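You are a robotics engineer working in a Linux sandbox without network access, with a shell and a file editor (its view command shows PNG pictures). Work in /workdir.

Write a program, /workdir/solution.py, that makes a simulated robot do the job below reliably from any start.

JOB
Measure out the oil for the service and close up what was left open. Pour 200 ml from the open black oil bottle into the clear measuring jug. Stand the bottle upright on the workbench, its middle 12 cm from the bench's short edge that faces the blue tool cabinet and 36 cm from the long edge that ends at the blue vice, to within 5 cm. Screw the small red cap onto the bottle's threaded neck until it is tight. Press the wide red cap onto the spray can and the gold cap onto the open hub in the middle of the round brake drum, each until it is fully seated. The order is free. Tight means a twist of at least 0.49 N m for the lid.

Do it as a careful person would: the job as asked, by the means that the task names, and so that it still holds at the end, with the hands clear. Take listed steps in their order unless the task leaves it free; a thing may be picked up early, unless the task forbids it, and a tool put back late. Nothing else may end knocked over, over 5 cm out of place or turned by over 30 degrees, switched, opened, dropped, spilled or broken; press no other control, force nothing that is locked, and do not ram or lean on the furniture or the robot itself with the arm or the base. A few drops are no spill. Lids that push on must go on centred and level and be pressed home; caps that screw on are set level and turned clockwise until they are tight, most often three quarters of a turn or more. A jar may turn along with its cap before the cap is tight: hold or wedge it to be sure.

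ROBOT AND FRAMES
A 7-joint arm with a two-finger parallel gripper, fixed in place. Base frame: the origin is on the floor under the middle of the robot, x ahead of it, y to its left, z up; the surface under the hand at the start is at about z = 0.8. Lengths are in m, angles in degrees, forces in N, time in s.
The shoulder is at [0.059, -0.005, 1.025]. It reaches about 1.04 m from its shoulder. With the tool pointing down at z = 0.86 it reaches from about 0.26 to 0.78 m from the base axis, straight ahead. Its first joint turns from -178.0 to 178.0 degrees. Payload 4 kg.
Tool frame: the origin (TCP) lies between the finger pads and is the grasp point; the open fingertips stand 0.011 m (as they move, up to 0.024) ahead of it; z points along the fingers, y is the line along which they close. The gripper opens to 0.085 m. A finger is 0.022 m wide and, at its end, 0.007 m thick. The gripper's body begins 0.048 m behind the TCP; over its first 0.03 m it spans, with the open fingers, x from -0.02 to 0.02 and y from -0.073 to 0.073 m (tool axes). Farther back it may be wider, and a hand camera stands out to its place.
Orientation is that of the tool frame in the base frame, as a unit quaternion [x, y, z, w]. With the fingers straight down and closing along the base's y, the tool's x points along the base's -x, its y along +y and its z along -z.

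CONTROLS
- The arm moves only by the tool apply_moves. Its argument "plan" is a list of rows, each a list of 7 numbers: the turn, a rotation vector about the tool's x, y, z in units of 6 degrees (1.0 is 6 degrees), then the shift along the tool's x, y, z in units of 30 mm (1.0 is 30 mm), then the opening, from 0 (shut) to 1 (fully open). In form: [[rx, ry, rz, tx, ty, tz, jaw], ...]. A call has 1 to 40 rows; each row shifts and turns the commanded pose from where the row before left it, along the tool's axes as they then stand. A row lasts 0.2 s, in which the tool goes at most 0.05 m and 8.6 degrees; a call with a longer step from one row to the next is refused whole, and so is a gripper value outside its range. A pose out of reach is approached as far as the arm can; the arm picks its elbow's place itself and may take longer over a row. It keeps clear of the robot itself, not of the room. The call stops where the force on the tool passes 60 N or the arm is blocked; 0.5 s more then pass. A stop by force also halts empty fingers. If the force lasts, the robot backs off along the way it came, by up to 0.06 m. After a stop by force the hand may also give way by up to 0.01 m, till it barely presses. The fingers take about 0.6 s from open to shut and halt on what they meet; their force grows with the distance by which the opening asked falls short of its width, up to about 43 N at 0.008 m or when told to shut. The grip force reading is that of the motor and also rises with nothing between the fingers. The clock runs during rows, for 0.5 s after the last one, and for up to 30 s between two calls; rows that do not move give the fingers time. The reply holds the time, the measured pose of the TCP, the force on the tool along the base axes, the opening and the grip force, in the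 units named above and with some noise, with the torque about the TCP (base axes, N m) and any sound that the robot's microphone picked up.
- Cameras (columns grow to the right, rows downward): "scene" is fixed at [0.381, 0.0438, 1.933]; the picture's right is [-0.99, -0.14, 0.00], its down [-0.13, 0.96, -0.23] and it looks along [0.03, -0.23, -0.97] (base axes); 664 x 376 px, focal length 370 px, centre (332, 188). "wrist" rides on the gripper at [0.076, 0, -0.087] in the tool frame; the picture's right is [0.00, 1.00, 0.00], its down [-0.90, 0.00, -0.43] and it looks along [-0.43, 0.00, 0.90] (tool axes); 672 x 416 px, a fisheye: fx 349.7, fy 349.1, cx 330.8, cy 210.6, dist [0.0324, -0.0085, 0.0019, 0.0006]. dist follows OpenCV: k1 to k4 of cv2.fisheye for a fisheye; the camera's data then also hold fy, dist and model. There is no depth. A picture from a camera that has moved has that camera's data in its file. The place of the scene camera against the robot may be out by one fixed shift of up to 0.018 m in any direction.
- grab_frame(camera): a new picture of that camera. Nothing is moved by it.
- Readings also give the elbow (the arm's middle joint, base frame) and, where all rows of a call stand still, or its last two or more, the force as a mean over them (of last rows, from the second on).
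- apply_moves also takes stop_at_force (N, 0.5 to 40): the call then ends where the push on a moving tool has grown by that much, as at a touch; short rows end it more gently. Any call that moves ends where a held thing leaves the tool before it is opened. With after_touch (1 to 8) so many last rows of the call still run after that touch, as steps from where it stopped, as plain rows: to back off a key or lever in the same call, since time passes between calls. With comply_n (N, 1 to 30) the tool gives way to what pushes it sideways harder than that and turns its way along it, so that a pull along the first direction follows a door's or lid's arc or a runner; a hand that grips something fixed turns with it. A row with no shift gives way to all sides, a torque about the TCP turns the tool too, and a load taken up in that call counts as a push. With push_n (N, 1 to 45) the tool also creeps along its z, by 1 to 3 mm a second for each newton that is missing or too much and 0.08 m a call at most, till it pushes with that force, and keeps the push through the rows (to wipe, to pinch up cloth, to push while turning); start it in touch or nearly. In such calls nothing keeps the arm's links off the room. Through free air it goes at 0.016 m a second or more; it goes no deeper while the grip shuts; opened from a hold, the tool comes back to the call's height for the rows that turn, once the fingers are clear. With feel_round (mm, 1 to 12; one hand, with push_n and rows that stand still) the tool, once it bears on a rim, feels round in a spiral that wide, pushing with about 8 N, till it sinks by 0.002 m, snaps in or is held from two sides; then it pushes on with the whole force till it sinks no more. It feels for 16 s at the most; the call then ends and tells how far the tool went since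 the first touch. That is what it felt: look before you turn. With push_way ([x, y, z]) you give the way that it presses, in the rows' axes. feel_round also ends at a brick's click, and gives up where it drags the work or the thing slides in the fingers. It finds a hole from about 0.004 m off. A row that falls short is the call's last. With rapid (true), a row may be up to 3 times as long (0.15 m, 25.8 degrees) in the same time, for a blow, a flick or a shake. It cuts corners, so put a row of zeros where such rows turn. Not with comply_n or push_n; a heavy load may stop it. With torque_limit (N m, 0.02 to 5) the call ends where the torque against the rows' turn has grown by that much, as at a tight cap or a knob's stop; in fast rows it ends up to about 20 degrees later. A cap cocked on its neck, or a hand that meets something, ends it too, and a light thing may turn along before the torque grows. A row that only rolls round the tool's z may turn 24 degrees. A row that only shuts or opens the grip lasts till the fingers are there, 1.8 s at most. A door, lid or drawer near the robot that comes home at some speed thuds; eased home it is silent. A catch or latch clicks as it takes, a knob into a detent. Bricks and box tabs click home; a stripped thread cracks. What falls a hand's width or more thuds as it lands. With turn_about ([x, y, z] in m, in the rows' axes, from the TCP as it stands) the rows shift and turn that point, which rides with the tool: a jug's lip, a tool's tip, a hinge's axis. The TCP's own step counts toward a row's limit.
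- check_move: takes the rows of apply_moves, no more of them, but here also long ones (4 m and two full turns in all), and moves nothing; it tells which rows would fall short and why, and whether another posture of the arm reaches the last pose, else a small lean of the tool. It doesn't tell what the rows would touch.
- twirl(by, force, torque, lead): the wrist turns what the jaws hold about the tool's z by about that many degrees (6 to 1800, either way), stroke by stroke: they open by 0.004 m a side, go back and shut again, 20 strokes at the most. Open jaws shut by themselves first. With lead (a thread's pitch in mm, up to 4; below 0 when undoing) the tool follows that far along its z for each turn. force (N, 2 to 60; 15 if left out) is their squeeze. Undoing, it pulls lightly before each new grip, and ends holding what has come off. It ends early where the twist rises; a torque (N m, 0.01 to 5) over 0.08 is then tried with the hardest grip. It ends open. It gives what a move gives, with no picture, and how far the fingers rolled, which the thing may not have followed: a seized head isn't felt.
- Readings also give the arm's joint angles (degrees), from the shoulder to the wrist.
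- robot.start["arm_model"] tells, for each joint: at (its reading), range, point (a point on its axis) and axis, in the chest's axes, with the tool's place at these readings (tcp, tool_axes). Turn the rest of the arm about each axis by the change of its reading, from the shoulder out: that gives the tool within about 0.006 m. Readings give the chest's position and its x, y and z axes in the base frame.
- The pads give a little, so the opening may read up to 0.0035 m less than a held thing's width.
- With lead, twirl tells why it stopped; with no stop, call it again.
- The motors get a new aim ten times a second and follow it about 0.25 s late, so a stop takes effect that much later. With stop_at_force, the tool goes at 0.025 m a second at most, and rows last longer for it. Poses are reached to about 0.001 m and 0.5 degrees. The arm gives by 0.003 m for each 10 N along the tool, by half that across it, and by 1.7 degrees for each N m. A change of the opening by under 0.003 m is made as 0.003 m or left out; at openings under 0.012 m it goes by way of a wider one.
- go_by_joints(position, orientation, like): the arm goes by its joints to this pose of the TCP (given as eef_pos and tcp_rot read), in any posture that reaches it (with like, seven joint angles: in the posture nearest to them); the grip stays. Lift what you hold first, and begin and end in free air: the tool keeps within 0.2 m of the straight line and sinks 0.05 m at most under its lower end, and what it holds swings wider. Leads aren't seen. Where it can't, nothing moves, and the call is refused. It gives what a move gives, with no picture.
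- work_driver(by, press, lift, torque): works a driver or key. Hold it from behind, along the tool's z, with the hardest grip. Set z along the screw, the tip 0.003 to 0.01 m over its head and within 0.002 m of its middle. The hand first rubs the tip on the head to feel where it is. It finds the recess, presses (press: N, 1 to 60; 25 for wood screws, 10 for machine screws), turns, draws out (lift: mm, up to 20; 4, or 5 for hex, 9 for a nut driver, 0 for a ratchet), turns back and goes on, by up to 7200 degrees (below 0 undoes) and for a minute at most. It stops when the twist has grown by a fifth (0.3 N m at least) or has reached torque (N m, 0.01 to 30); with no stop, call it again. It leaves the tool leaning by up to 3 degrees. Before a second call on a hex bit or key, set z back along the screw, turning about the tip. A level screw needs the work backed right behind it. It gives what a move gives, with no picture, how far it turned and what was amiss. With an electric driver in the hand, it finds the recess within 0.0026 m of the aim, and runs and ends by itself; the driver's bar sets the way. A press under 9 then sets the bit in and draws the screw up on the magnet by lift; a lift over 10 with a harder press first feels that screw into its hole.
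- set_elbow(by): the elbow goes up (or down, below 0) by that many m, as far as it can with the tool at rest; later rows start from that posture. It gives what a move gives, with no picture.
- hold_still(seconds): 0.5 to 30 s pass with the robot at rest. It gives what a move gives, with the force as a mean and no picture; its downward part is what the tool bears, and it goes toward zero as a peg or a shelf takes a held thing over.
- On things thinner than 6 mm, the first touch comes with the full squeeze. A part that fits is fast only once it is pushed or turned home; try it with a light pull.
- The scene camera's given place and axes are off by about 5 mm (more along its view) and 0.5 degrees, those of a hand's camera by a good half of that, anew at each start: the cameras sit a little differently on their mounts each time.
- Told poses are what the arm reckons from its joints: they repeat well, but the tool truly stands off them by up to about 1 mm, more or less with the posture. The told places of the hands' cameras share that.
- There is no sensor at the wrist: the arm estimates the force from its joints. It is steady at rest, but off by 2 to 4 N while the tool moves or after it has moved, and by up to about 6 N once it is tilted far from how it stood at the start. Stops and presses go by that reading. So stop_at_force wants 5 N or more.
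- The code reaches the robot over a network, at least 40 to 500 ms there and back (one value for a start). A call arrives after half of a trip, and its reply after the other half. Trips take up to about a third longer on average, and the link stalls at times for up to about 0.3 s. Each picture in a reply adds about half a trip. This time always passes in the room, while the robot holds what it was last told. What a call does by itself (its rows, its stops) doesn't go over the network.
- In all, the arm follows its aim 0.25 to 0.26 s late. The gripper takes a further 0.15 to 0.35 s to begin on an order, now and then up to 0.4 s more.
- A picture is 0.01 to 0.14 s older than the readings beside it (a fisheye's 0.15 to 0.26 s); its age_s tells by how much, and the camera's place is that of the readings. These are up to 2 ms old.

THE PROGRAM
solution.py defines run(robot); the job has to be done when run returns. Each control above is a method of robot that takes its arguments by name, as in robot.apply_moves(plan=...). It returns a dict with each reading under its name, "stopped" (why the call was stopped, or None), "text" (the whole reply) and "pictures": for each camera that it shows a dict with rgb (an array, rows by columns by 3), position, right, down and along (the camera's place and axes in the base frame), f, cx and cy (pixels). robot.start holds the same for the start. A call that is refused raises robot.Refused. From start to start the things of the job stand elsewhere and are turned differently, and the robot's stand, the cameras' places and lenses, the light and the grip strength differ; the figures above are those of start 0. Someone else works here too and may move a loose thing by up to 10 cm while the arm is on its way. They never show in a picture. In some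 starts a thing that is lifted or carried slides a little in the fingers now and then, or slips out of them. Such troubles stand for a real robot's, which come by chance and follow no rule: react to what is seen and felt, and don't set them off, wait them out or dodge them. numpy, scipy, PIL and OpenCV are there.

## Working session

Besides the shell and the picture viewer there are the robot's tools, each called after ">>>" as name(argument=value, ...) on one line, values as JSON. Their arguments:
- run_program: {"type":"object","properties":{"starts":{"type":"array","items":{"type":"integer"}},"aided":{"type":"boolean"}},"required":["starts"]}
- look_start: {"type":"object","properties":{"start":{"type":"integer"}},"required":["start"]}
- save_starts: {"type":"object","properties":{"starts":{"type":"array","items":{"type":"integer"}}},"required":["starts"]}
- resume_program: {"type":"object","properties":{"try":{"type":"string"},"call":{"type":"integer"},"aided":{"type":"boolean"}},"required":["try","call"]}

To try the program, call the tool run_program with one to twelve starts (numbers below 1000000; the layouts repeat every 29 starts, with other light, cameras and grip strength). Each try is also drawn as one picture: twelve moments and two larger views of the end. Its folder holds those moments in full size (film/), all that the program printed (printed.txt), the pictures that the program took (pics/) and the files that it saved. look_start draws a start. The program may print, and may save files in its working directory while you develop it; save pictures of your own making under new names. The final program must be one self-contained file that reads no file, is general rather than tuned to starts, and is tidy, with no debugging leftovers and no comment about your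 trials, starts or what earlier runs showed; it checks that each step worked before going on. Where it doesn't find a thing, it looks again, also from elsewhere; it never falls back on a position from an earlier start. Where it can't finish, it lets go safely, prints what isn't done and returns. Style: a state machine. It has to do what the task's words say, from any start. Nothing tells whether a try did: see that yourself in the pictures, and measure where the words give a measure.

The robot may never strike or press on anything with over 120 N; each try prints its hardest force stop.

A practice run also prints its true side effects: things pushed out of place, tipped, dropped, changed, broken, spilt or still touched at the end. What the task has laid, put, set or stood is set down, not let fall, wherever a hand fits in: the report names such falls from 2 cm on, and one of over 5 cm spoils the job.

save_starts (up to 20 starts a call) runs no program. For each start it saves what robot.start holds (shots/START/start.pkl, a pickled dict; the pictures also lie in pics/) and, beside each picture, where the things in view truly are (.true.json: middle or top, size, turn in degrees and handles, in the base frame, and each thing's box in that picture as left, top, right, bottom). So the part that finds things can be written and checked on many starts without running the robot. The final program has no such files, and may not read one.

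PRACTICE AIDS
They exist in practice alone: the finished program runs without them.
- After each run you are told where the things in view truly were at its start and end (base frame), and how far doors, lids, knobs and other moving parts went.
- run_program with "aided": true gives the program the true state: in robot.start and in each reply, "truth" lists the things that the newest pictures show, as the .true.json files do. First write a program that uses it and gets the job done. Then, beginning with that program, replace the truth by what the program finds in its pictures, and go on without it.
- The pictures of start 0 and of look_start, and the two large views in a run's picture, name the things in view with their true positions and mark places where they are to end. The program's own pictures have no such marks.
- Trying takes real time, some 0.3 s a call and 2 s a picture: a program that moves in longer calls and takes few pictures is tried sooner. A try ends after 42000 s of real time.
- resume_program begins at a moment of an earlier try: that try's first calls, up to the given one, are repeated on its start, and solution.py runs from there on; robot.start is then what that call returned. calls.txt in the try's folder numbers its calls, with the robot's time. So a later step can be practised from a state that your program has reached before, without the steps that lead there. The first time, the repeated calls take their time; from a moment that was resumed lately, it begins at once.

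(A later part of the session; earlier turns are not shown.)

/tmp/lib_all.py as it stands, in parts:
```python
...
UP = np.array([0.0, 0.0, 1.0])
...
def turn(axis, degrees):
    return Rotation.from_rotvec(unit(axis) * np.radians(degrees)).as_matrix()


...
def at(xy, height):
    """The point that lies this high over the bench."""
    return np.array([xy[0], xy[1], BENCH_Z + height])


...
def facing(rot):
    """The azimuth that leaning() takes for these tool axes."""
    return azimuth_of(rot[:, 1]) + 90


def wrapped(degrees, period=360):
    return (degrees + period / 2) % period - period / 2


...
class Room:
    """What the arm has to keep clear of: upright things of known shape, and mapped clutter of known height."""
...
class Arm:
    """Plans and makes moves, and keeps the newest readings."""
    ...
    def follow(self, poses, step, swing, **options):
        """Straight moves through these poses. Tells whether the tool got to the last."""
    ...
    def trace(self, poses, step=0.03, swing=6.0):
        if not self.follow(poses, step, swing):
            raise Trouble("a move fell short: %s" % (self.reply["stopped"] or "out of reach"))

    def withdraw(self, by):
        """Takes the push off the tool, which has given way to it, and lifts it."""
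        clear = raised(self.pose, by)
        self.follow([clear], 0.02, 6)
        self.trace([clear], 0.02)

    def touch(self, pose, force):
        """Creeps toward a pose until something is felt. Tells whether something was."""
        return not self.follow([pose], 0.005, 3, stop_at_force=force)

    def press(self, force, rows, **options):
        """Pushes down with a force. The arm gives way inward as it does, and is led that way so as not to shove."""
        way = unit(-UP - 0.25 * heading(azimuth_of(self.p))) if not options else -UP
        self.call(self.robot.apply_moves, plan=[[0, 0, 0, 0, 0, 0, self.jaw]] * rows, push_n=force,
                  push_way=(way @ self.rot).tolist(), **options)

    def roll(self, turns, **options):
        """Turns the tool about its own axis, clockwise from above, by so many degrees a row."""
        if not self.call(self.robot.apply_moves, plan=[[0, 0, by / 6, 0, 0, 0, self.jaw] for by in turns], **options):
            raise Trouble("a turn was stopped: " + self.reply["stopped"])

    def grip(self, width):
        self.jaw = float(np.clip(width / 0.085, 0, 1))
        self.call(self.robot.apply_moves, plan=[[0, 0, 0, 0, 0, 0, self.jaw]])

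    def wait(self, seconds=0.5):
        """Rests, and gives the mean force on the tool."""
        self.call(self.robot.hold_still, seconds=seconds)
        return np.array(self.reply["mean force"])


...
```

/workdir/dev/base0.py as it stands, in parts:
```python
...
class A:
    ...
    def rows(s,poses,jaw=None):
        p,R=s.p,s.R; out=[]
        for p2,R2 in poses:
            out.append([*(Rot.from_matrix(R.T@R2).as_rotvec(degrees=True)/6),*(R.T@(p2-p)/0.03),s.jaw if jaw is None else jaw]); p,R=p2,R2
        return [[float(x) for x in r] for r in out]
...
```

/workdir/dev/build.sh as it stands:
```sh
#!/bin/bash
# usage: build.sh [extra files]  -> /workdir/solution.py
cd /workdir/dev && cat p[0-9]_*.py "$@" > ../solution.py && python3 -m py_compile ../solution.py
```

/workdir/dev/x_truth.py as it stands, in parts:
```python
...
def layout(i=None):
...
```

```bash
cd /workdir; grep -n "" runs/029_start15/log.txt | sed -n '/#123 wedge/,/tighten/p' | cut -c1-170; sed -n 125,150p runs/029_start15/calls.txt | tr '\n' ';'; cat dev/exp13.py | head -50
```

```text
55: 203.7 #123 wedge small cap (real 234)
56: 212.0   v28 spot bottle moved 5.6 q [0.85 0.85 0.85 0.38 0.32] tilt 0 err [-0.5  0.4] true tilt 0
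57: 228.6       roll -3.0 az 6.1 T [0.19, -0.17, -0.23] F [-1.3, 0.4, -7.1] [0.0343, -0.5082, 1.0519] rel -52.0
58: 229.6       roll 1.0 az 4.1 T [0.07, 0.03, -0.1] F [-0.4, 0.4, -7.5] [0.0351, -0.5078, 1.0515] rel -52.0
59: 230.6       roll 1.0 az 2.2 T [-0.06, 0.1, -0.15] F [0.1, 1.3, -7.5] [0.035, -0.5081, 1.0514] rel -52.0
60: 231.6       roll 1.0 az 0.3 T [-0.15, -0.01, -0.14] F [-1.4, 1.6, -6.8] [0.0348, -0.5083, 1.0518] rel -52.0
61: 232.6       roll -3.0 az 6.0 T [0.14, 0.16, 0.06] F [0.3, -0.1, -7.4] [0.0346, -0.5084, 1.0515] rel -52.0
62: 233.7       roll 1.0 az 4.1 T [-0.02, 0.02, -0.14] F [-1.0, 1.1, -6.0] [0.0352, -0.5079, 1.0511] rel -52.0
63: 234.7       roll 1.0 az 2.2 T [0.04, -0.1, -0.06] F [-1.0, -0.1, -6.7] [0.0351, -0.5082, 1.0511] rel -52.0
64: 235.7       roll 1.0 az 0.2 T [0.05, 0.1, -0.09] F [-0.5, -0.1, -6.7] [0.0352, -0.5083, 1.0518] rel -52.0
65: 236.7       roll -3.0 az 6.1 T [-0.06, -0.21, -0.17] F [-1.6, 0.4, -7.6] [0.0347, -0.5083, 1.0511] rel -52.0
66: 237.7       roll 1.0 az 4.4 T [-0.09, -0.03, -0.1] F [-0.5, 0.5, -7.1] [0.0348, -0.5084, 1.0514] rel -52.0
67: 238.7       roll 1.0 az 2.2 T [0.12, 0.07, -0.01] F [-1.1, -0.4, -7.3] [0.0351, -0.5082, 1.0508] rel -52.0
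68: 239.7       roll 1.0 az 0.3 T [-0.07, 0.22, -0.03] F [0.0, 0.8, -6.9] [0.0346, -0.5084, 1.0507] rel -52.0
69: 242.8    #146 apply_moves {'push_n': 20.24} [0.0339, -0.4867, 1.0318] F [-1.8, -2.6, 13.2] w 0.0391 
70: 245.0       roll 1.0 az -1.4 T [-0.1, 0.09, 0.14] F [-0.6, -3.3, 11.1] [0.0342, -0.4869, 1.0318] rel -54.0
71: 246.0       roll 1.0 az -3.6 T [0.08, -0.07, 0.21] F [-2.7, -3.0, 11.4] [0.034, -0.4871, 1.0318] rel -55.0
72: 247.0       roll 1.0 az -5.3 T [0.07, -0.15, 0.18] F [-2.3, -3.0, 10.7] [0.034, -0.4872, 1.0318] rel -56.0
73: 248.0       roll 1.0 az -7.2 T [0.44, -0.04, 0.27] F [-1.7, -3.6, 13.4] [0.0339, -0.4871, 1.0317] rel -58.0
74: 249.0       roll 1.0 az -8.9 T [0.21, -0.11, 0.43] F [-1.6, -3.2, 11.4] [0.0338, -0.4871, 1.0317] rel -60.0
75: 250.0       roll 1.0 az -11.2 T [0.2, -0.15, 0.54] F [-2.8, -1.7, 11.8] [0.0339, -0.4869, 1.0317] rel -62.0
76: 251.0       roll 1.0 az -13.1 T [0.29, 0.02, 0.61] F [-2.0, -3.1, 13.2] [0.0338, -0.4871, 1.0317] rel -63.0
77: 252.0       roll 1.0 az -15.2 T [0.04, 0.21, 0.43] F [-1.4, -3.3, 10.7] [0.0338, -0.4873, 1.0319] rel -63.0
78: 253.2       roll 1.0 az -17.1 T [-0.12, 0.37, 0.53] F [-2.0, -3.8, 11.4] [0.0336, -0.4878, 1.0319] rel -64.0
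79: 254.2       roll 1.0 az -19.2 T [-0.31, 0.16, 0.43] F [-2.6, -3.4, 11.6] [0.0337, -0.4876, 1.032] rel -64.0
80: 255.2       roll 1.0 az -21.0 T [-0.22, 0.12, 0.37] F [-4.0, -4.3, 11.3] [0.0332, -0.4887, 1.0319] rel -65.0
81: 256.2       roll 1.0 az -23.3 T [-0.46, 0.23, 0.39] F [-4.0, -4.7, 10.2] [0.033, -0.489, 1.032] rel -65.0
82: 257.2       roll 1.0 az -25.0 T [-0.54, 0.3, 0.45] F [-3.6, -4.1, 12.6] [0.0328, -0.4894, 1.032] rel -64.0
83: 258.2       roll 1.0 az -27.1 T [-0.74, 0.42, 0.63] F [-4.0, -4.3, 12.9] [0.0329, -0.4894, 1.032] rel -65.0
84: 259.2       roll 1.0 az -29.1 T [-0.82, 0.6, 0.53] F [-3.1, -4.1, 12.4] [0.0332, -0.4894, 1.0321] rel -65.0
85: 260.2       roll 1.0 az -31.0 T [-0.75, 0.35, 0.54] F [-3.9, -5.2, 12.6] [0.0332, -0.4896, 1.0322] rel -65.0
86: 261.2       roll 1.0 az -33.3 T [-0.65, 0.69, 0.29] F [-1.7, -5.8, 11.3] [0.0331, -0.4897, 1.0322] rel -65.0
87: 262.2       roll 1.0 az -35.5 T [-0.69, 0.66, 0.27] F [-0.8, -6.2, 10.2] [0.0332, -0.4897, 1.0322] rel -65.0
88: 263.2       roll 1.0 az -37.5 T [-0.32, 0.66, 0.32] F [-2.1, -7.7, 13.3] [0.0328, -0.4899, 1.0323] rel -65.0
89: 264.2       roll 1.0 az -39.5 T [-0.73, 0.46, 0.3] F [-3.0, -6.6, 11.7] [0.0334, -0.4901, 1.0321] rel -65.0
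90: 265.2       roll 1.0 az -41.5 T [-0.84, 0.59, 0.19] F [-3.1, -6.1, 11.3] [0.0334, -0.4898, 1.0322] rel -64.0
91: 266.2       roll 1.0 az -43.2 T [-0.77, 0.54, 0.47] F [-2.8, -7.0, 11.4] [0.0341, -0.4899, 1.0323] rel -65.0
92: 267.3       roll 1.0 az -45.1 T [-0.61, 0.67, 0.52] F [-1.7, -7.4, 11.9] [0.0343, -0.4902, 1.0323] rel -67.0
93: 268.3       roll 1.0 az -46.8 T [-0.72, 0.31, 0.61] F [-3.6, -7.1, 12.2] [0.0337, -0.4903, 1.0323] rel -66.0
94: 272.3      tighten [] -> True w 0.0394 36.7 z 1.0505 lean 1
125 210.9 s go_by_joints;126 212.0 s hold_still;127 212.1 s grab_frame;128 214.9 s go_by_joints;129 218.3 s go_by_joints;130 221.1 s apply_moves;131 223.2 s apply_moves;132 228.6 s apply_moves;133 229.6 s apply_moves;134 230.6 s apply_moves;135 231.6 s apply_moves;136 232.6 s apply_moves;137 233.7 s apply_moves;138 234.7 s apply_moves;139 235.7 s apply_moves;140 236.7 s apply_moves;141 237.7 s apply_moves;142 238.7 s apply_moves;143 239.7 s apply_moves;144 240.8 s apply_moves;145 242.8 s apply_moves;146 245.0 s apply_moves;147 246.0 s apply_moves;148 247.0 s apply_moves;149 248.0 s apply_moves;150 249.0 s apply_moves;def run(robot):
    T=layout(); room=true_room(T); arm=Arm(robot,room)
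    R=leaning(20,70)@turn(UP,-80); p=np.array([0.62,0.2,1.12])
    arm.reach([[(p,R)]])
    def show(tag):
        f=[arm.wait(0.5) for k in range(2)]; print(tag,f[0],f[1],arm.reply['torque'],arm.reply['joint angles'])
    show('start')
    for d in (-1,-1,-2,-2,-3,5,-5):
        arm.move(p,arm.aim[1]@turn(UP,d)); show('roll %d'%d)
    R=arm.aim[1]
    for k in range(4):
        arm.move(p+0.04*UP,R); arm.move(p,R); show('again')
    print([arm.wait(1.0)[2] for k in range(12)])
    print([round(robot.apply_moves(plan=[[0,0,0,0,0,0,1]]*3)['mean force'][2],2) for k in range(6)])
```

```bash
cd /workdir; cat > dev/exp14.py <<'EOF'
def run(robot):
    T=layout(15); arm=Arm(robot,Room()); arm.jaw=0; Rb=turn(UP,T['yaw']); o=at(T['B'](0,0),0)
    def show(tag):
        r=arm.reply; tr={(t['name'] if t['name']!='lid' else 'lid%d'%(max(t['size'])<0.055)):t for t in r.get('truth') or []}
        b,c=tr.get('motor oil bottle'),tr.get('lid1')
        B=lambda p:(1e3*(np.array(p)-o)@Rb).round(0)
        print(tag,'az %.1f'%facing(arm.rot),'tcp',B(arm.p),'F',(np.array(r['force'])@Rb).round(1),'T',(np.array(r['torque'])@Rb).round(2),'w',arm.width,*((B(b['centre']),b['yaw'],b['tilt']) if b else ()),'|',*((B(c['centre']),c['yaw']) if c else ()))
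    show('start'); push=20
    arm.press(push,8); show('press')
    for k in range(24):
        arm.roll([1,1],push_n=push); show(k)
EOF
dev/build.sh x_truth.py exp14.py
```

```text
(no output)
```

>>> resume_program(try="029_start15", call=144, aided=true)

```text
start 15: the program ran to its end; ended at 267 s after 25 calls; force stops 0; side effects: motor oil/cap is still touched; picture: runs/030_start15/film.png
truly, at the start (base frame, m): motor oil bottle middle [0.367, -0.421, 0.911], turned 177.0 degrees; measuring jug middle [0.506, -0.592, 0.872], turned 31.0 degrees; workbench top top [0.43, -0.65, 0.8], turned 90.0 degrees; penetrating oil can middle [0.267, -0.736, 0.881], turned 63.0 degrees; brake drum middle [-0.011, -0.85, 0.834], turned 41.0 degrees; vice jaw middle [0.0, -0.34, 0.87], slid to -0.0 (shut 0.0, open 0.08); vice screw bar middle [0.0, -0.265, 0.846], turned to -0.0 degrees (shut 0.0, open 200.0)
truly, at the end (base frame, m): motor oil bottle middle [0.031, -0.507, 0.912], turned 142.0 degrees; measuring jug middle [0.506, -0.592, 0.872], turned 31.0 degrees; workbench top top [0.43, -0.65, 0.8], turned 90.0 degrees; penetrating oil can middle [0.282, -0.712, 0.881], turned 82.0 degrees; brake drum middle [-0.011, -0.85, 0.834], turned 41.0 degrees; lid middle [0.032, -0.505, 1.016], turned -98.0 degrees; vice jaw middle [0.0, -0.34, 0.87], slid to 0.0 (shut 0.0, open 0.08); spark plug middle [0.22, -0.59, 0.843], turned 104.0 degrees; mower cylinder head middle [0.22, -0.59, 0.818], turned 104.0 degrees; vice screw bar middle [0.0, -0.265, 0.846], turned to 0.0 degrees (shut 0.0, open 200.0); wheel nut middle [-0.008, -0.8, 0.856], turned 41.0 degrees; grease cap middle [-0.011, -0.85, 0.875], turned 87.0 degrees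; wheel nut middle [0.039, -0.853, 0.856], turned 41.0 degrees; wheel nut middle [-0.061, -0.847, 0.856], turned 41.0 degrees; wheel nut middle [-0.014, -0.9, 0.856], turned 41.0 degrees; lid middle [0.26, -0.83, 0.823], turned 90.0 degrees
truly, parts that move: vice jaw slides from 0 (shut) to 80 (open) mm: -0 at the start, -0 to -0 on the way, 0 at the end; vice screw bar turns from 0 (shut) to 200 (open) degrees: -0 at the start, -0 to -0 on the way, 0 at the end; first side latch turns from 0 (shut) to 80 (open) degrees: 55 at the start, 55 to 55 on the way, 55 at the end; second front latch turns from 0 (shut) to 80 (open) degrees: 55 at the start, 55 to 55 on the way, 55 at the end
 az -11.6 tcp [149. 397. 232.] F [ 0.6  0.3 12. ] T [ 0.3  -0.5   0.01] w 0.0391 [149. 397. 112.] 170.0 0 | [149. 397. 216.] -64.0
6 az -13.6 tcp [149. 396. 232.] F [ 1.3  0.  12.2] T [ 0.19 -0.18  0.25] w 0.0391 [149. 396. 111.] 168.0 0 | [149. 396. 216.] -66.0
7 az -15.4 tcp [148. 396. 231.] F [ 0.7  0.9 10.6] T [ 0.27 -0.28  0.3 ] w 0.0391 [148. 396. 111.] 167.0 0 | [148. 396. 216.] -68.0
8 az -17.2 tcp [148. 396. 231.] F [ 0.6  0.8 11.7] T [ 0.32 -0.31  0.24] w 0.0391 [148. 396. 111.] 166.0 0 | [148. 396. 216.] -70.0
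9 az -19.5 tcp [148. 397. 231.] F [-0.2  0.9 11.1] T [ 0.32 -0.31  0.07] w 0.0391 [148. 397. 112.] 163.0 0 | [148. 397. 216.] -72.0
10 az -21.2 tcp [148. 397. 231.] F [-0.5  0.1 11.8] T [ 0.31 -0.31  0.22] w 0.0391 [148. 397. 111.] 162.0 0 | [148. 397. 216.] -74.0
11 az -23.5 tcp [148. 397. 231.] F [ 0.5  0.1 11.4] T [ 0.18 -0.14  0.23] w 0.0391 [148. 397. 111.] 160.0 0 | [148. 397. 216.] -76.0
12 az -25.5 tcp [148. 397. 231.] F [ 2.1  3.  13.7] T [-0.04 -0.26  0.23] w 0.0391 [149. 397. 111.] 158.0 0 | [149. 397. 216.] -78.0
13 az -27.5 tcp [148. 397. 231.] F [ 2.8  2.3 12.7] T [ 0.03 -0.18  0.15] w 0.0391 [148. 397. 111.] 156.0 0 | [148. 397. 216.] -80.0
14 az -29.3 tcp [148. 397. 231.] F [-0.2  2.4 10.7] T [ 0.08 -0.16  0.29] w 0.0391 [148. 397. 112.] 156.0 0 | [148. 397. 216.] -82.0
15 az -31.1 tcp [148. 397. 231.] F [-0.1  2.6 11.6] T [ 0.08 -0.02  0.3 ] w 0.0391 [148. 397. 112.] 154.0 0 | [148. 397. 216.] -83.0
16 az -33.1 tcp [148. 397. 231.] F [ 0.9  2.2 11.9] T [0.07 0.05 0.38] w 0.0391 [147. 397. 112.] 153.0 0 | [148. 397. 216.] -85.0
17 az -35.0 tcp [148. 397. 231.] F [ 0.8  2.  10.8] T [-0.22  0.06  0.41] w 0.0391 [147. 397. 112.] 152.0 1 | [148. 397. 216.] -87.0
18 az -37.3 tcp [147. 397. 231.] F [-0.8 -0.  11.3] T [0.34 0.14 0.27] w 0.0391 [146. 398. 112.] 150.0 1 | [147. 397. 216.] -89.0
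19 az -39.5 tcp [147. 397. 232.] F [-2.3  0.7 11. ] T [0.37 0.1  0.28] w 0.0391 [146. 398. 112.] 148.0 1 | [147. 397. 216.] -91.0
20 az -41.2 tcp [147. 397. 231.] F [-2.1  1.  12.2] T [0.38 0.24 0.3 ] w 0.0391 [145. 398. 112.] 146.0 1 | [146. 397. 216.] -93.0
21 az -43.1 tcp [146. 397. 232.] F [-1.8  1.8 10.2] T [0.27 0.5  0.3 ] w 0.0391 [144. 399. 112.] 144.0 1 | [146. 397. 216.] -95.0
22 az -45.2 tcp [146. 397. 232.] F [-3.1  1.5  9.8] T [0.57 0.35 0.24] w 0.0391 [144. 399. 112.] 142.0 1 | [146. 398. 216.] -97.0
23 az -46.9 tcp [145. 398. 232.] F [-3.1  2.  11.7] T [0.59 0.24 0.38] w 0.0391 [143. 399. 112.] 142.0 1 | [145. 398. 216.] -98.0
```

>>> resume_program(try="029_start15", call=145, aided=true)

```text
start 15: the program ran to its end; ended at 269 s after 25 calls; force stops 0; side effects: motor oil/cap is still touched; picture: runs/031_start15/film.png
truly, at the start (base frame, m): motor oil bottle middle [0.367, -0.421, 0.911], turned 177.0 degrees; measuring jug middle [0.506, -0.592, 0.872], turned 31.0 degrees; workbench top top [0.43, -0.65, 0.8], turned 90.0 degrees; penetrating oil can middle [0.267, -0.736, 0.881], turned 63.0 degrees; brake drum middle [-0.011, -0.85, 0.834], turned 41.0 degrees; vice jaw middle [0.0, -0.34, 0.87], slid to -0.0 (shut 0.0, open 0.08); vice screw bar middle [0.0, -0.265, 0.846], turned to -0.0 degrees (shut 0.0, open 200.0)
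truly, at the end (base frame, m): motor oil bottle middle [0.03, -0.499, 0.913], turned 150.0 degrees; measuring jug middle [0.506, -0.592, 0.872], turned 31.0 degrees; workbench top top [0.43, -0.65, 0.8], turned 90.0 degrees; penetrating oil can middle [0.282, -0.712, 0.881], turned 82.0 degrees; brake drum middle [-0.011, -0.85, 0.834], turned 41.0 degrees; lid middle [0.033, -0.491, 1.017], turned -98.0 degrees; vice jaw middle [0.0, -0.34, 0.87], slid to 0.0 (shut 0.0, open 0.08); spark plug middle [0.22, -0.59, 0.843], turned 104.0 degrees; vice screw bar middle [0.0, -0.265, 0.846], turned to 0.0 degrees (shut 0.0, open 200.0); mower cylinder head middle [0.22, -0.59, 0.818], turned 104.0 degrees; wheel nut middle [-0.008, -0.8, 0.856], turned 41.0 degrees; grease cap middle [-0.011, -0.85, 0.875], turned 87.0 degrees; wheel nut middle [0.039, -0.853, 0.856], turned 41.0 degrees; wheel nut middle [-0.061, -0.847, 0.856], turned 41.0 degrees; wheel nut middle [-0.014, -0.9, 0.856], turned 41.0 degrees
truly, parts that move: vice jaw slides from 0 (shut) to 80 (open) mm: -0 at the start, -0 to -0 on the way, 0 at the end; vice screw bar turns from 0 (shut) to 200 (open) degrees: -0 at the start, -0 to -0 on the way, 0 at the end
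16.] -61.0
5 az -11.3 tcp [163. 396. 232.] F [-2.1  2.6 10.7] T [-0.03 -0.16  0.53] w 0.0391 [162. 396. 112.] 179.0 1 | [163. 396. 216.] -63.0
6 az -13.2 tcp [163. 396. 232.] F [-3.2  2.3 12.9] T [ 0.22 -0.36  0.47] w 0.0391 [162. 396. 112.] 178.0 1 | [163. 396. 216.] -65.0
7 az -15.4 tcp [163. 396. 232.] F [-4.1  0.1 10.2] T [ 0.3  -0.36  0.41] w 0.0391 [161. 397. 112.] 177.0 1 | [163. 396. 216.] -67.0
8 az -17.1 tcp [163. 396. 232.] F [-3.5  2.2 13.6] T [ 0.09 -0.21  0.57] w 0.0391 [161. 397. 112.] 176.0 1 | [163. 396. 216.] -68.0
9 az -19.0 tcp [163. 396. 232.] F [-1.9  2.8 10.5] T [-0.03  0.22  0.49] w 0.0391 [160. 397. 112.] 174.0 1 | [162. 397. 216.] -70.0
10 az -21.2 tcp [162. 396. 232.] F [-3.3  4.  11. ] T [-0.19  0.13  0.41] w 0.0391 [160. 397. 112.] 173.0 1 | [162. 397. 216.] -72.0
11 az -23.2 tcp [162. 396. 232.] F [-3.1  3.1 13.5] T [-0.14  0.18  0.26] w 0.0391 [159. 398. 112.] 171.0 2 | [162. 397. 216.] -74.0
12 az -25.0 tcp [162. 396. 232.] F [-3.8  2.9 11. ] T [0.03 0.26 0.46] w 0.0391 [158. 398. 112.] 170.0 2 | [162. 396. 216.] -76.0
13 az -27.1 tcp [162. 397. 232.] F [-3.2  3.  12.1] T [0.1  0.54 0.44] w 0.0391 [157. 398. 112.] 167.0 2 | [161. 397. 216.] -78.0
14 az -28.9 tcp [161. 396. 232.] F [-3.9  2.3 11.6] T [0.26 0.47 0.57] w 0.0391 [157. 398. 112.] 166.0 2 | [161. 397. 216.] -80.0
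15 az -31.0 tcp [161. 396. 232.] F [-4.4  2.9 11.5] T [-0.09  0.55  0.61] w 0.0391 [156. 398. 112.] 164.0 3 | [161. 397. 216.] -82.0
16 az -33.5 tcp [161. 396. 232.] F [-3.2  2.4 12.1] T [0.12 0.68 0.43] w 0.0391 [156. 398. 113.] 161.0 3 | [161. 396. 217.] -84.0
17 az -35.2 tcp [161. 396. 232.] F [-4.3  1.6  9.9] T [0.08 0.56 0.44] w 0.0391 [155. 399. 113.] 159.0 3 | [160. 396. 217.] -86.0
18 az -37.2 tcp [161. 396. 232.] F [-6.2  1.5 12. ] T [0.24 0.51 0.43] w 0.0391 [155. 399. 113.] 157.0 4 | [160. 396. 216.] -88.0
19 az -39.4 tcp [160. 396. 232.] F [-5.3  2.7 11.5] T [0.16 0.74 0.45] w 0.0391 [154. 399. 113.] 155.0 4 | [160. 396. 217.] -90.0
20 az -40.9 tcp [160. 396. 233.] F [-4.7  3.3 11.4] T [0.18 0.74 0.62] w 0.0391 [154. 399. 113.] 154.0 4 | [160. 396. 217.] -92.0
21 az -42.7 tcp [160. 396. 232.] F [-6.5  2.1 10.4] T [0.48 0.7  0.66] w 0.0391 [153. 399. 113.] 153.0 4 | [160. 396. 217.] -94.0
22 az -45.2 tcp [160. 396. 233.] F [-8.   1.  11.8] T [0.52 0.67 0.65] w 0.0391 [153. 399. 113.] 152.0 4 | [159. 396. 217.] -96.0
23 az -47.0 tcp [159. 396. 232.] F [-8.1  2.4 12. ] T [0.35 0.67 0.73] w 0.0391 [151. 400. 113.] 150.0 4 | [159. 397. 217.] -98.0
```

```bash
cd /workdir; cat > dev/exp14.py <<'EOF'
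def run(robot):
    T=layout(15); arm=Arm(robot,Room()); arm.jaw=0; Rb=turn(UP,T['yaw']); o=at(T['B'](0,0),0); f=open('log.txt','w')
    def show(tag):
        r=arm.reply; tr={(t['name'] if t['name']!='lid' else 'lid%d'%(max(t['size'])<0.055)):t for t in r.get('truth') or []}
        b,c=tr.get('motor oil bottle'),tr.get('lid1')
        B=lambda p:(1e3*(np.array(p)-o)@Rb).round(0)
        print(tag,'az %.1f'%facing(arm.rot),'tcp',B(arm.p),'F',(np.array(r['force'])@Rb).round(1),'T',(np.array(r['torque'])@Rb).round(2),'w',arm.width,*((B(b['centre']),b['yaw'],b['tilt']) if b else ()),'|',*((B(c['centre']),c['yaw']) if c else ()),file=f,flush=True)
    show('start'); push=20; p0,R0=arm.pose; X=Rb[:,0]
    for dx in (0,2,4,6,8,10,12):
        arm.trace([(p0+0.016*UP+dx*1e-3*X,R0)],0.005); show('probe %d'%dx)
    arm.trace([(p0+0.016*UP,R0),(p0,R0)],0.005); show('back')
    arm.press(push,8); show('press')
    piv=at(arm.p,0)+0.023*X; Q=turn(Rb[:,1],3)
    arm.follow([(piv+Q@(arm.p-piv)+0.004*X,Q@arm.rot)],0.004,2,push_n=push); show('tilted')
    for k in range(14):
        arm.roll([1,1],push_n=push); show(k)
    for k in range(3):
        arm.wait(); show('rest')
    arm.grip(0.06)
    for k in range(3):
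        arm.wait(); show('open')
EOF
dev/build.sh x_truth.py exp14.py
```

```text
(no output)
```

>>> resume_program(try="029_start15", call=145, aided=true)

```text
start 15: the program ran to its end; ended at 277 s after 31 calls; force stops 0; side effects: motor oil/cap is still touched; picture: runs/032_start15/film.png
truly, at the start (base frame, m): motor oil bottle middle [0.367, -0.421, 0.911], turned 177.0 degrees; measuring jug middle [0.506, -0.592, 0.872], turned 31.0 degrees; workbench top top [0.43, -0.65, 0.8], turned 90.0 degrees; penetrating oil can middle [0.267, -0.736, 0.881], turned 63.0 degrees; brake drum middle [-0.011, -0.85, 0.834], turned 41.0 degrees; vice jaw middle [0.0, -0.34, 0.87], slid to -0.0 (shut 0.0, open 0.08); vice screw bar middle [0.0, -0.265, 0.846], turned to -0.0 degrees (shut 0.0, open 200.0)
truly, at the end (base frame, m): motor oil bottle middle [0.031, -0.491, 0.913], turned 162.0 degrees; measuring jug middle [0.506, -0.592, 0.872], turned 31.0 degrees; workbench top top [0.43, -0.65, 0.8], turned 90.0 degrees; penetrating oil can middle [0.282, -0.712, 0.881], turned 82.0 degrees; brake drum middle [-0.011, -0.85, 0.834], turned 41.0 degrees; lid middle [0.037, -0.475, 1.016], turned -78.0 degrees; vice jaw middle [0.0, -0.34, 0.87], slid to 0.0 (shut 0.0, open 0.08); vice screw bar middle [0.0, -0.265, 0.846], turned to 0.0 degrees (shut 0.0, open 200.0); spark plug middle [0.22, -0.59, 0.843], turned 104.0 degrees; mower cylinder head middle [0.22, -0.59, 0.818], turned 104.0 degrees; wheel nut middle [-0.008, -0.8, 0.856], turned 41.0 degrees; grease cap middle [-0.011, -0.85, 0.875], turned 87.0 degrees; wheel nut middle [0.039, -0.853, 0.856], turned 41.0 degrees; wheel nut middle [-0.061, -0.847, 0.856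], turned 41.0 degrees
truly, parts that move: vice jaw slides from 0 (shut) to 80 (open) mm: -0 at the start, -0 to -0 on the way, 0 at the end; vice screw bar turns from 0 (shut) to 200 (open) degrees: -0 at the start, -0 to -0 on the way, 0 at the end
```

```bash
cd /workdir; cat runs/032_start15/log.txt
```

```text
start az -0.3 tcp [162. 395. 236.] F [-1.1  0.4 -7.1] T [ 0.02 -0.07  0.07] w 0.0391 [162. 395. 115.] 180.0 0 | [162. 395. 220.] -53.0
probe 0 az -0.2 tcp [162. 395. 251.] F [-0.   0.5 -8.4] T [-0.16 -0.02 -0.22] w 0.0391 [162. 395. 131.] 180.0 0 | [162. 395. 235.] -53.0
probe 2 az -0.2 tcp [163. 395. 253.] F [-1.4  1.6 -8.7] T [-0.33 -0.   -0.11] w 0.0391 [162. 395. 132.] 180.0 1 | [163. 395. 237.] -53.0
probe 4 az -0.2 tcp [166. 395. 252.] F [-3.1 -0.3 -8.1] T [ 0.09  0.31 -0.02] w 0.0391 [163. 396. 132.] 180.0 1 | [166. 395. 236.] -53.0
probe 6 az -0.1 tcp [166. 394. 252.] F [-4.7  1.1 -7.5] T [0.02 0.79 0.01] w 0.0391 [164. 395. 132.] -180.0 2 | [166. 394. 236.] -52.0
probe 8 az -0.3 tcp [169. 395. 253.] F [-6.2  1.4 -7.5] T [-0.11  1.19  0.1 ] w 0.0391 [165. 395. 132.] -180.0 2 | [169. 395. 236.] -53.0
probe 10 az -0.7 tcp [171. 395. 253.] F [-9.7  1.6 -5.8] T [-0.18  1.06  0.08] w 0.0394 [166. 396. 133.] 180.0 3 | [171. 395. 237.] -53.0
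probe 12 az 0.0 tcp [173. 394. 252.] F [-9.3  0.5 -4.6] T [-0.16  1.26  0.1 ] w 0.0394 [167. 395. 131.] -179.0 4 | [173. 394. 235.] -52.0
back az -0.5 tcp [165. 395. 233.] F [-2.5  0.3 -6.6] T [-0.01  0.56  0.11] w 0.0394 [163. 396. 112.] -180.0 2 | [166. 395. 216.] -52.0
press az -0.2 tcp [166. 396. 233.] F [-5.   1.4 11.8] T [-0.    0.29  0.31] w 0.0394 [163. 396. 112.] -180.0 2 | [167. 396. 216.] -52.0
tilted az -0.1 tcp [180. 395. 234.] F [-6.6  0.1  9.9] T [0.05 1.01 0.26] w 0.0394 [168. 396. 113.] -178.0 6 | [179. 395. 217.] -52.0
0 az -2.1 tcp [180. 396. 234.] F [-7.4  1.  13. ] T [-0.11  0.88  0.16] w 0.0394 [168. 396. 113.] -179.0 6 | [179. 396. 217.] -54.0
1 az -3.9 tcp [180. 396. 234.] F [-8.   0.7 10.8] T [0.04 0.98 0.22] w 0.0394 [167. 397. 113.] 179.0 7 | [179. 396. 217.] -56.0
2 az -6.2 tcp [180. 396. 233.] F [-6.1  1.  10.4] T [0.08 1.15 0.12] w 0.0394 [167. 397. 113.] 178.0 7 | [179. 396. 217.] -58.0
3 az -8.1 tcp [180. 395. 233.] F [-5.9  1.3 12.1] T [-0.17  1.12  0.07] w 0.0394 [167. 396. 113.] 178.0 7 | [179. 395. 217.] -60.0
4 az -9.9 tcp [180. 396. 233.] F [-5.7  0.5 13.5] T [-0.06  1.08  0.18] w 0.0394 [167. 397. 113.] 177.0 7 | [179. 396. 217.] -62.0
5 az -12.1 tcp [180. 395. 233.] F [-6.6 -1.2 11. ] T [0.09 1.36 0.11] w 0.0394 [166. 397. 113.] 176.0 7 | [179. 396. 217.] -64.0
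6 az -14.0 tcp [180. 395. 233.] F [-7.3 -0.5 12. ] T [0.31 1.34 0.11] w 0.0394 [166. 397. 113.] 174.0 8 | [179. 396. 217.] -66.0
7 az -15.7 tcp [179. 395. 233.] F [-8.1  0.3 13.5] T [0.4  1.24 0.38] w 0.0394 [165. 397. 113.] 173.0 8 | [178. 396. 217.] -67.0
8 az -17.9 tcp [179. 395. 233.] F [-8.8 -0.2 10.5] T [0.37 1.27 0.34] w 0.0401 [164. 398. 113.] 170.0 8 | [178. 396. 217.] -70.0
9 az -19.6 tcp [180. 395. 233.] F [-8.1  0.4 13.1] T [0.2  1.18 0.35] w 0.0401 [164. 398. 113.] 169.0 8 | [179. 395. 216.] -71.0
10 az -21.8 tcp [180. 395. 233.] F [-7.9 -0.  12.1] T [0.38 1.01 0.34] w 0.0401 [163. 398. 113.] 167.0 9 | [179. 395. 216.] -73.0
11 az -23.8 tcp [180. 395. 232.] F [-8.1  0.2 11.6] T [0.39 1.02 0.36] w 0.0405 [162. 399. 114.] 165.0 9 | [179. 395. 216.] -75.0
12 az -25.8 tcp [180. 395. 232.] F [-7.4  0.9 12.9] T [0.26 1.19 0.36] w 0.0405 [162. 399. 114.] 163.0 10 | [179. 395. 216.] -77.0
13 az -27.9 tcp [180. 396. 232.] F [-7.4 -0.7 12. ] T [0.61 0.99 0.22] w 0.0405 [161. 400. 114.] 161.0 10 | [179. 396. 216.] -79.0
rest az -28.0 tcp [180. 396. 232.] F [-7.4 -0.3 12.4] T [0.61 0.95 0.2 ] w 0.0405 [161. 400. 114.] 161.0 10 | [179. 396. 216.] -79.0
rest az -28.0 tcp [180. 396. 232.] F [-7.4  0.1 12.3] T [0.73 0.91 0.2 ] w 0.0405 [161. 400. 114.] 161.0 10 | [179. 396. 216.] -79.0
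rest az -28.0 tcp [180. 396. 232.] F [-7.3  0.1 12.2] T [0.72 0.92 0.19] w 0.0405 [161. 400. 114.] 161.0 10 | [179. 396. 216.] -79.0
open az -28.5 tcp [186. 396. 219.] F [1.5 1.1 0.2] T [-0.16  0.3  -0.13] w 0.0598 [159. 399. 113.] 162.0 9 | [175. 393. 216.] -78.0
open az -28.5 tcp [186. 396. 219.] F [1.5 1.4 0.1] T [-0.19  0.3  -0.13] w 0.0598 [159. 399. 113.] 162.0 9 | [175. 393. 216.] -78.0
open az -28.5 tcp [186. 396. 219.] F [ 1.5  1.6 -0.1] T [-0.22  0.29 -0.13] w 0.0598 [159. 399. 113.] 162.0 9 | [175. 393. 216.] -78.0
```

```bash
cd /workdir; cat > dev/exp14.py <<'EOF'
TRIALS=[(20,0,0,0),(28,0,0,0),(20,3,0,0),(20,3,3,0),(20,5,3,0),(28,4,3,0),(14,4,2,0),(20,4,2,4),(20,4,2,-4)]
def run(robot):
    T=layout(); arm=Arm(robot,Room()); arm.jaw=0; Rb=turn(UP,T['yaw']); o=at(T['B'](0,0),0); f=open('log.txt','w')
    def tr():
        tr={(t['name'] if t['name']!='lid' else 'lid%d'%(max(t['size'])<0.055)):t for t in arm.reply.get('truth') or []}
        return tr.get('motor oil bottle'),tr.get('lid1')
    B=lambda p:(1e3*(np.array(p)-o)@Rb).round(0)
    p0,R0=arm.pose; X,Y=Rb[:,0],Rb[:,1]; az0=facing(R0); arm.roll([0.1]); yaw0=tr()[0]['yaw']
    for push,pre,lat,tan in TRIALS:
        arm.press(push,8)
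        piv=arm.p-0.016*UP; Q=turn(Y,-pre)
        if pre or lat: arm.follow([(piv+Q@(arm.p-piv)+lat*1e-3*X+tan*1e-3*Y,Q@arm.rot)],0.004,2,push_n=push)
        print('trial',push,pre,lat,tan,'F',(np.array(arm.reply['force'])@Rb).round(1),'T',(np.array(arm.reply['torque'])@Rb).round(2),B(arm.p),B(tr()[0]['centre']),tr()[0]['tilt'],file=f); rows=[]
        for k in range(14):
            P=arm.p; arm.follow([(P,turn(UP,-2)@arm.rot)],0.004,1.01,push_n=push); b,c=tr()
            rows.append((100*arm.reply['torque'][2],wrapped(b['yaw']-yaw0,180),b['tilt'],wrapped(c['yaw']-b['yaw'],180),wrapped(c['yaw']-facing(arm.rot),180),*(np.array(arm.reply['force'])@Rb)[:2],B(arm.p)[0],B(arm.p)[2]))
        for nm,r in zip('T yaw tilt rel slip Fx Fy x z'.split(),np.array(rows).T): print('  %5s'%nm,' '.join('%4.0f'%x for x in r),'  mean8 %.0f'%r[6:].mean() if nm=='T' else '',file=f,flush=True)
        arm.withdraw(0.012); arm.trace([(p0-0.012*X+0.004*UP,R0)],0.006); arm.touch((p0-0.012*X-0.012*UP,R0),6); arm.grip(0.07); arm.withdraw(0.0); arm.roll([0.1]); b,c=tr()
        d=wrapped(b['yaw']-yaw0,180); P=np.array([*c['centre'][:2],p0[2]-0.004]); arm.trace([(P,turn(UP,d)@R0)],0.006); arm.grip(0)
        arm.trace([(P+0.004*UP,arm.rot),(p0-0.006*X,R0),(p0,R0)],0.004)
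EOF
dev/build.sh x_truth.py exp14.py
```

```text
(no output)
```

>>> resume_program(try="029_start15", call=145, aided=true)

```text
start 15: the program ran to its end; ended at 523 s after 242 calls; force stops 0; side effects: motor oil/cap is still touched; picture: runs/033_start15/film.png
truly, at the start (base frame, m): motor oil bottle middle [0.367, -0.421, 0.911], turned 177.0 degrees; measuring jug middle [0.506, -0.592, 0.872], turned 31.0 degrees; workbench top top [0.43, -0.65, 0.8], turned 90.0 degrees; penetrating oil can middle [0.267, -0.736, 0.881], turned 63.0 degrees; brake drum middle [-0.011, -0.85, 0.834], turned 41.0 degrees; vice jaw middle [0.0, -0.34, 0.87], slid to -0.0 (shut 0.0, open 0.08); vice screw bar middle [0.0, -0.265, 0.846], turned to -0.0 degrees (shut 0.0, open 200.0)
truly, at the end (base frame, m): motor oil bottle middle [0.035, -0.488, 0.913], turned 179.0 degrees; measuring jug middle [0.506, -0.592, 0.872], turned 31.0 degrees; workbench top top [0.43, -0.65, 0.8], turned 90.0 degrees; penetrating oil can middle [0.282, -0.712, 0.881], turned 82.0 degrees; brake drum middle [-0.011, -0.85, 0.834], turned 41.0 degrees; lid middle [0.035, -0.488, 1.017], turned -77.0 degrees; vice jaw middle [0.0, -0.34, 0.87], slid to 0.0 (shut 0.0, open 0.08); spark plug middle [0.22, -0.59, 0.843], turned 104.0 degrees; vice screw bar middle [0.0, -0.265, 0.846], turned to 0.0 degrees (shut 0.0, open 200.0); mower cylinder head middle [0.22, -0.59, 0.818], turned 104.0 degrees; wheel nut middle [-0.008, -0.8, 0.856], turned 41.0 degrees; grease cap middle [-0.011, -0.85, 0.875], turned 87.0 degrees; wheel nut middle [0.039, -0.853, 0.856], turned 41.0 degrees; wheel nut middle [-0.061, -0.847, 0.856], turned 41.0 degrees
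truly, parts that move: vice jaw slides from 0 (shut) to 80 (open) mm: -0 at the start, -0 to -0 on the way, 0 at the end; vice screw bar turns from 0 (shut) to 200 (open) degrees: -0 at the start, -0 to -0 on the way, 0 at the end
```

```bash
cd /workdir; cat runs/033_start15/log.txt
```

```text
trial 20 0 0 0 F [-2.4  1.1 11.8] T [ 0.02 -0.19  0.03] [163. 395. 232.] [162. 396. 112.] 1
      T   21    6    2   21   31   45   44   44   43   55   60   44   21   49   mean8 45
    yaw   -1   -1   -2   -2   -2   -2   -3   -3   -5   -6   -7   -9  -11  -13 
   tilt    1    0    0    0    0    0    0    0    1    1    1    1    1    2 
    rel  -53  -55  -56  -57  -59  -61  -62  -63  -63  -64  -64  -64  -64  -65 
   slip  -52  -52  -52  -52  -52  -52  -52  -51  -51  -51  -50  -50  -50  -51 
     Fx   -3   -3   -4   -4   -4   -4   -5   -4   -3   -5   -5   -5   -5   -6 
     Fy    2    1    2    1    1    1    2    2    2    3    3    3    4    3 
      x  163  162  162  162  162  161  161  161  162  161  161  161  161  161 
      z  232  232  232  232  232  232  232  232  232  232  232  232  232  232 
trial 28 0 0 0 F [-3.5  2.7 19.9] T [-0.02 -0.31  0.18] [164. 396. 232.] [163. 396. 112.] 1
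      T   51   63   64   42   60   61   81   63   60   70   56   70   61   54   mean8 64
    yaw    0   -1   -1   -1   -3   -4   -5   -7   -8   -9  -10  -12  -13  -13 
   tilt    1    1    1    0    0    0    1    1    1    2    2    2    3    2 
    rel  -65  -66  -67  -67  -67  -67  -68  -68  -68  -68  -68  -68  -68  -68 
   slip  -63  -64  -63  -61  -60  -60  -60  -60  -59  -58  -57  -57  -56  -54 
     Fx   -5   -5   -6   -6   -5   -6   -8   -7   -6   -7   -7   -6   -5   -6 
     Fy    3    3    3    2    3    4    4    3    3    4    3    4    4    2 
      x  163  163  163  163  162  162  162  161  161  161  161  162  162  161 
      z  232  232  232  231  231  231  231  231  231  231  231  231  231  231 
trial 20 3 0 0 F [-2.  -0.6 18.4] T [ 0.15  0.83 -0.21] [161. 395. 232.] [161. 394. 111.] 0
      T   39   64   66   37   47   71   69   77   70   74   69   83   72   63   mean8 72
    yaw   -1   -3   -4   -6   -8   -8  -10  -11  -13  -14  -15  -15  -16  -15 
   tilt    0    0    0    0    0    1    1    1    1    1    2    2    2    2 
    rel  -68  -68  -68  -69  -68  -70  -70  -70  -69  -70  -70  -70  -69  -70 
   slip  -68  -68  -67  -68  -67  -67  -67  -66  -65  -65  -64  -62  -60  -58 
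     Fx   -2   -6   -7   -8   -7   -9   -9  -10  -10   -9   -7   -8   -7   -7 
     Fy    1    1    2    2    1    4    2    3    2    4    3    3    4    3 
      x  161  160  160  159  159  159  158  158  159  158  159  159  159  160 
      z  232  232  232  232  232  232  232  232  232  232  232  231  231  231 
trial 20 3 3 0 F [-6.4  0.2  8.2] T [ 0.1   0.7  -0.05] [162. 395. 231.] [162. 394. 112.] 0
      T   11   58   67   77   76   70   69   69   61   47   38   37   16   32   mean8 46
    yaw   -1   -2   -4   -6   -8  -10  -11  -13  -15  -17  -19  -21  -23  -25 
   tilt    0    0    0    1    1    1    2    2    2    2    3    3    4    4 
    rel  -70  -70  -70  -70  -69  -69  -70  -70  -70  -70  -69  -69  -69  -69 
   slip  -69  -69  -69  -69  -68  -68  -68  -68  -68  -68  -67  -66  -67  -66 
     Fx   -7   -9   -8   -8  -10   -9  -10   -9  -10   -8  -10   -9   -9   -9 
     Fy    1    1    3    3    3    4    4    3    3    4    3    1    2    4 
      x  161  161  160  160  160  161  160  160  160  160  160  160  160  160 
      z  231  231  231  231  231  231  232  232  232  232  232  232  232  232 
trial 20 5 3 0 F [-7.1  1.1 16.7] T [ 0.13  1.09 -0.06] [161. 395. 231.] [162. 395. 112.] 0
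      T   51   83   76   73   74   66   83   71   77   69   62   66   53   65   mean8 68
    yaw   -1   -2   -2   -3   -4   -6   -6   -6   -6   -6   -6   -6   -6   -6 
   tilt    0    0    0    0    0    1    1    1    1    1    1    1    1    1 
    rel  -70  -71  -72  -74  -74  -74  -74  -74  -74  -74  -74  -74  -74  -74 
   slip  -70  -70  -69  -70  -69  -69  -67  -65  -63  -61  -59  -57  -54  -53 
     Fx   -8   -8  -10   -9   -9  -10   -7   -6   -9   -9   -8   -7   -6   -8 
     Fy    2    2    3    3    3    2    3    2    3    3    5    5    5    5 
      x  161  160  160  160  160  160  161  161  161  162  162  162  162  162 
      z  231  231  231  231  231  231  231  231  230  230  230  229  229  229 
trial 28 4 3 0 F [-5.3  2.3 25.9] T [-0.02  0.79  0.13] [163. 396. 232.] [162. 397. 112.] 1
      T   15   62   82   83   88   83   97   83   84   82   63   75   58   50   mean8 74
    yaw   -2   -2   -2   -3   -3   -4   -5   -7   -7   -7   -6   -6   -6   -7 
   tilt    1    0    0    0    0    0    0    1    1    1    1    2    2    1 
    rel  -74  -74  -76  -76  -77  -77  -77  -76  -76  -77  -77  -77  -77  -76 
   slip  -74  -73  -74  -73  -72  -70  -69  -68  -66  -66  -62  -60  -58  -56 
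     Fx   -5   -7  -10  -10   -9  -12  -11  -11  -11  -11   -9  -10   -8   -9 
     Fy    2    3    4    3    3    2    3    3    3    3    2    3    3    1 
      x  162  161  161  161  161  160  160  160  160  160  161  162  162  161 
      z  232  231  231  231  231  231  231  231  231  231  230  230  229  229 
trial 14 4 2 0 F [-4.4 -1.5  9. ] T [0.05 1.15 0.25] [161. 394. 232.] [162. 394. 111.] 0
      T   32   35   42   65   68   66   78   69   69   49   55   34   34   50   mean8 55
    yaw   -1   -3   -5   -6   -8  -10  -12  -14  -16  -18  -20  -23  -25  -26 
   tilt    0    0    0    0    1    1    1    2    2    2    2    3    3    4 
    rel  -77  -76  -76  -77  -77  -77  -77  -77  -77  -77  -77  -76  -76  -77 
   slip  -76  -75  -75  -76  -76  -76  -76  -75  -76  -76  -76  -75  -75  -76 
     Fx   -6   -8   -9  -10   -9   -8  -10  -10   -9   -9  -10  -10   -9   -8 
     Fy    0   -0    2    3    3    2    2    2    4    4    2    3    2    1 
      x  161  160  159  159  159  159  159  159  159  159  159  158  159  159 
      z  232  232  232  232  232  232  232  232  232  232  232  232  232  232 
trial 20 4 2 4 F [-5.3 -1.8  8.3] T [-0.25  1.21  0.02] [161. 396. 232.] [162. 395. 112.] 0
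      T   17   14    6   10   20   33   50   43   40   50   47   44   51   61   mean8 48
    yaw   -2   -4   -6   -8  -10  -12  -13  -15  -17  -19  -21  -23  -25  -27 
   tilt    0    0    0    1    1    1    1    2    2    2    2    3    3    4 
    rel  -77  -76  -76  -76  -76  -76  -77  -77  -77  -76  -77  -77  -77  -76 
   slip  -77  -77  -76  -77  -77  -77  -77  -77  -77  -76  -77  -76  -77  -76 
     Fx   -6   -7   -7   -9   -7   -8   -9  -10  -11   -9  -10   -9   -6   -9 
     Fy   -2   -3   -2   -1   -2    0    0    2    1    2    1    2    2    2 
      x  161  160  159  159  159  159  159  159  159  159  158  158  159  159 
      z  232  232  232  232  232  232  232  232  232  232  232  232  232  232 
trial 20 4 2 -4 F [-5.4  3.8 16.5] T [ 0.1   0.94 -0.08] [161. 395. 231.] [161. 395. 112.] 0
      T   57   87  100   87   93   67   59   74   70   67   71   62   63   63   mean8 66
    yaw   -1   -2   -2   -4   -5   -7   -8   -8   -9  -10  -11  -11  -11  -11 
   tilt    0    0    0    0    0    0    1    1    1    1    2    2    2    2 
    rel  -77  -77  -77  -77  -77  -76  -77  -77  -77  -77  -76  -76  -76  -76 
   slip  -77  -76  -75  -74  -73  -72  -72  -70  -69  -68  -66  -64  -62  -60 
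     Fx   -5   -6   -7   -9   -8   -8   -9  -10  -10  -11  -10  -10   -8   -7 
     Fy    5    5    5    4    5    4    5    5    5    5    4    4    3    4 
      x  161  160  161  159  159  159  159  159  158  158  159  160  160  160 
      z  231  231  231  231  231  231  231  231  231  231  231  231  231  231 
```

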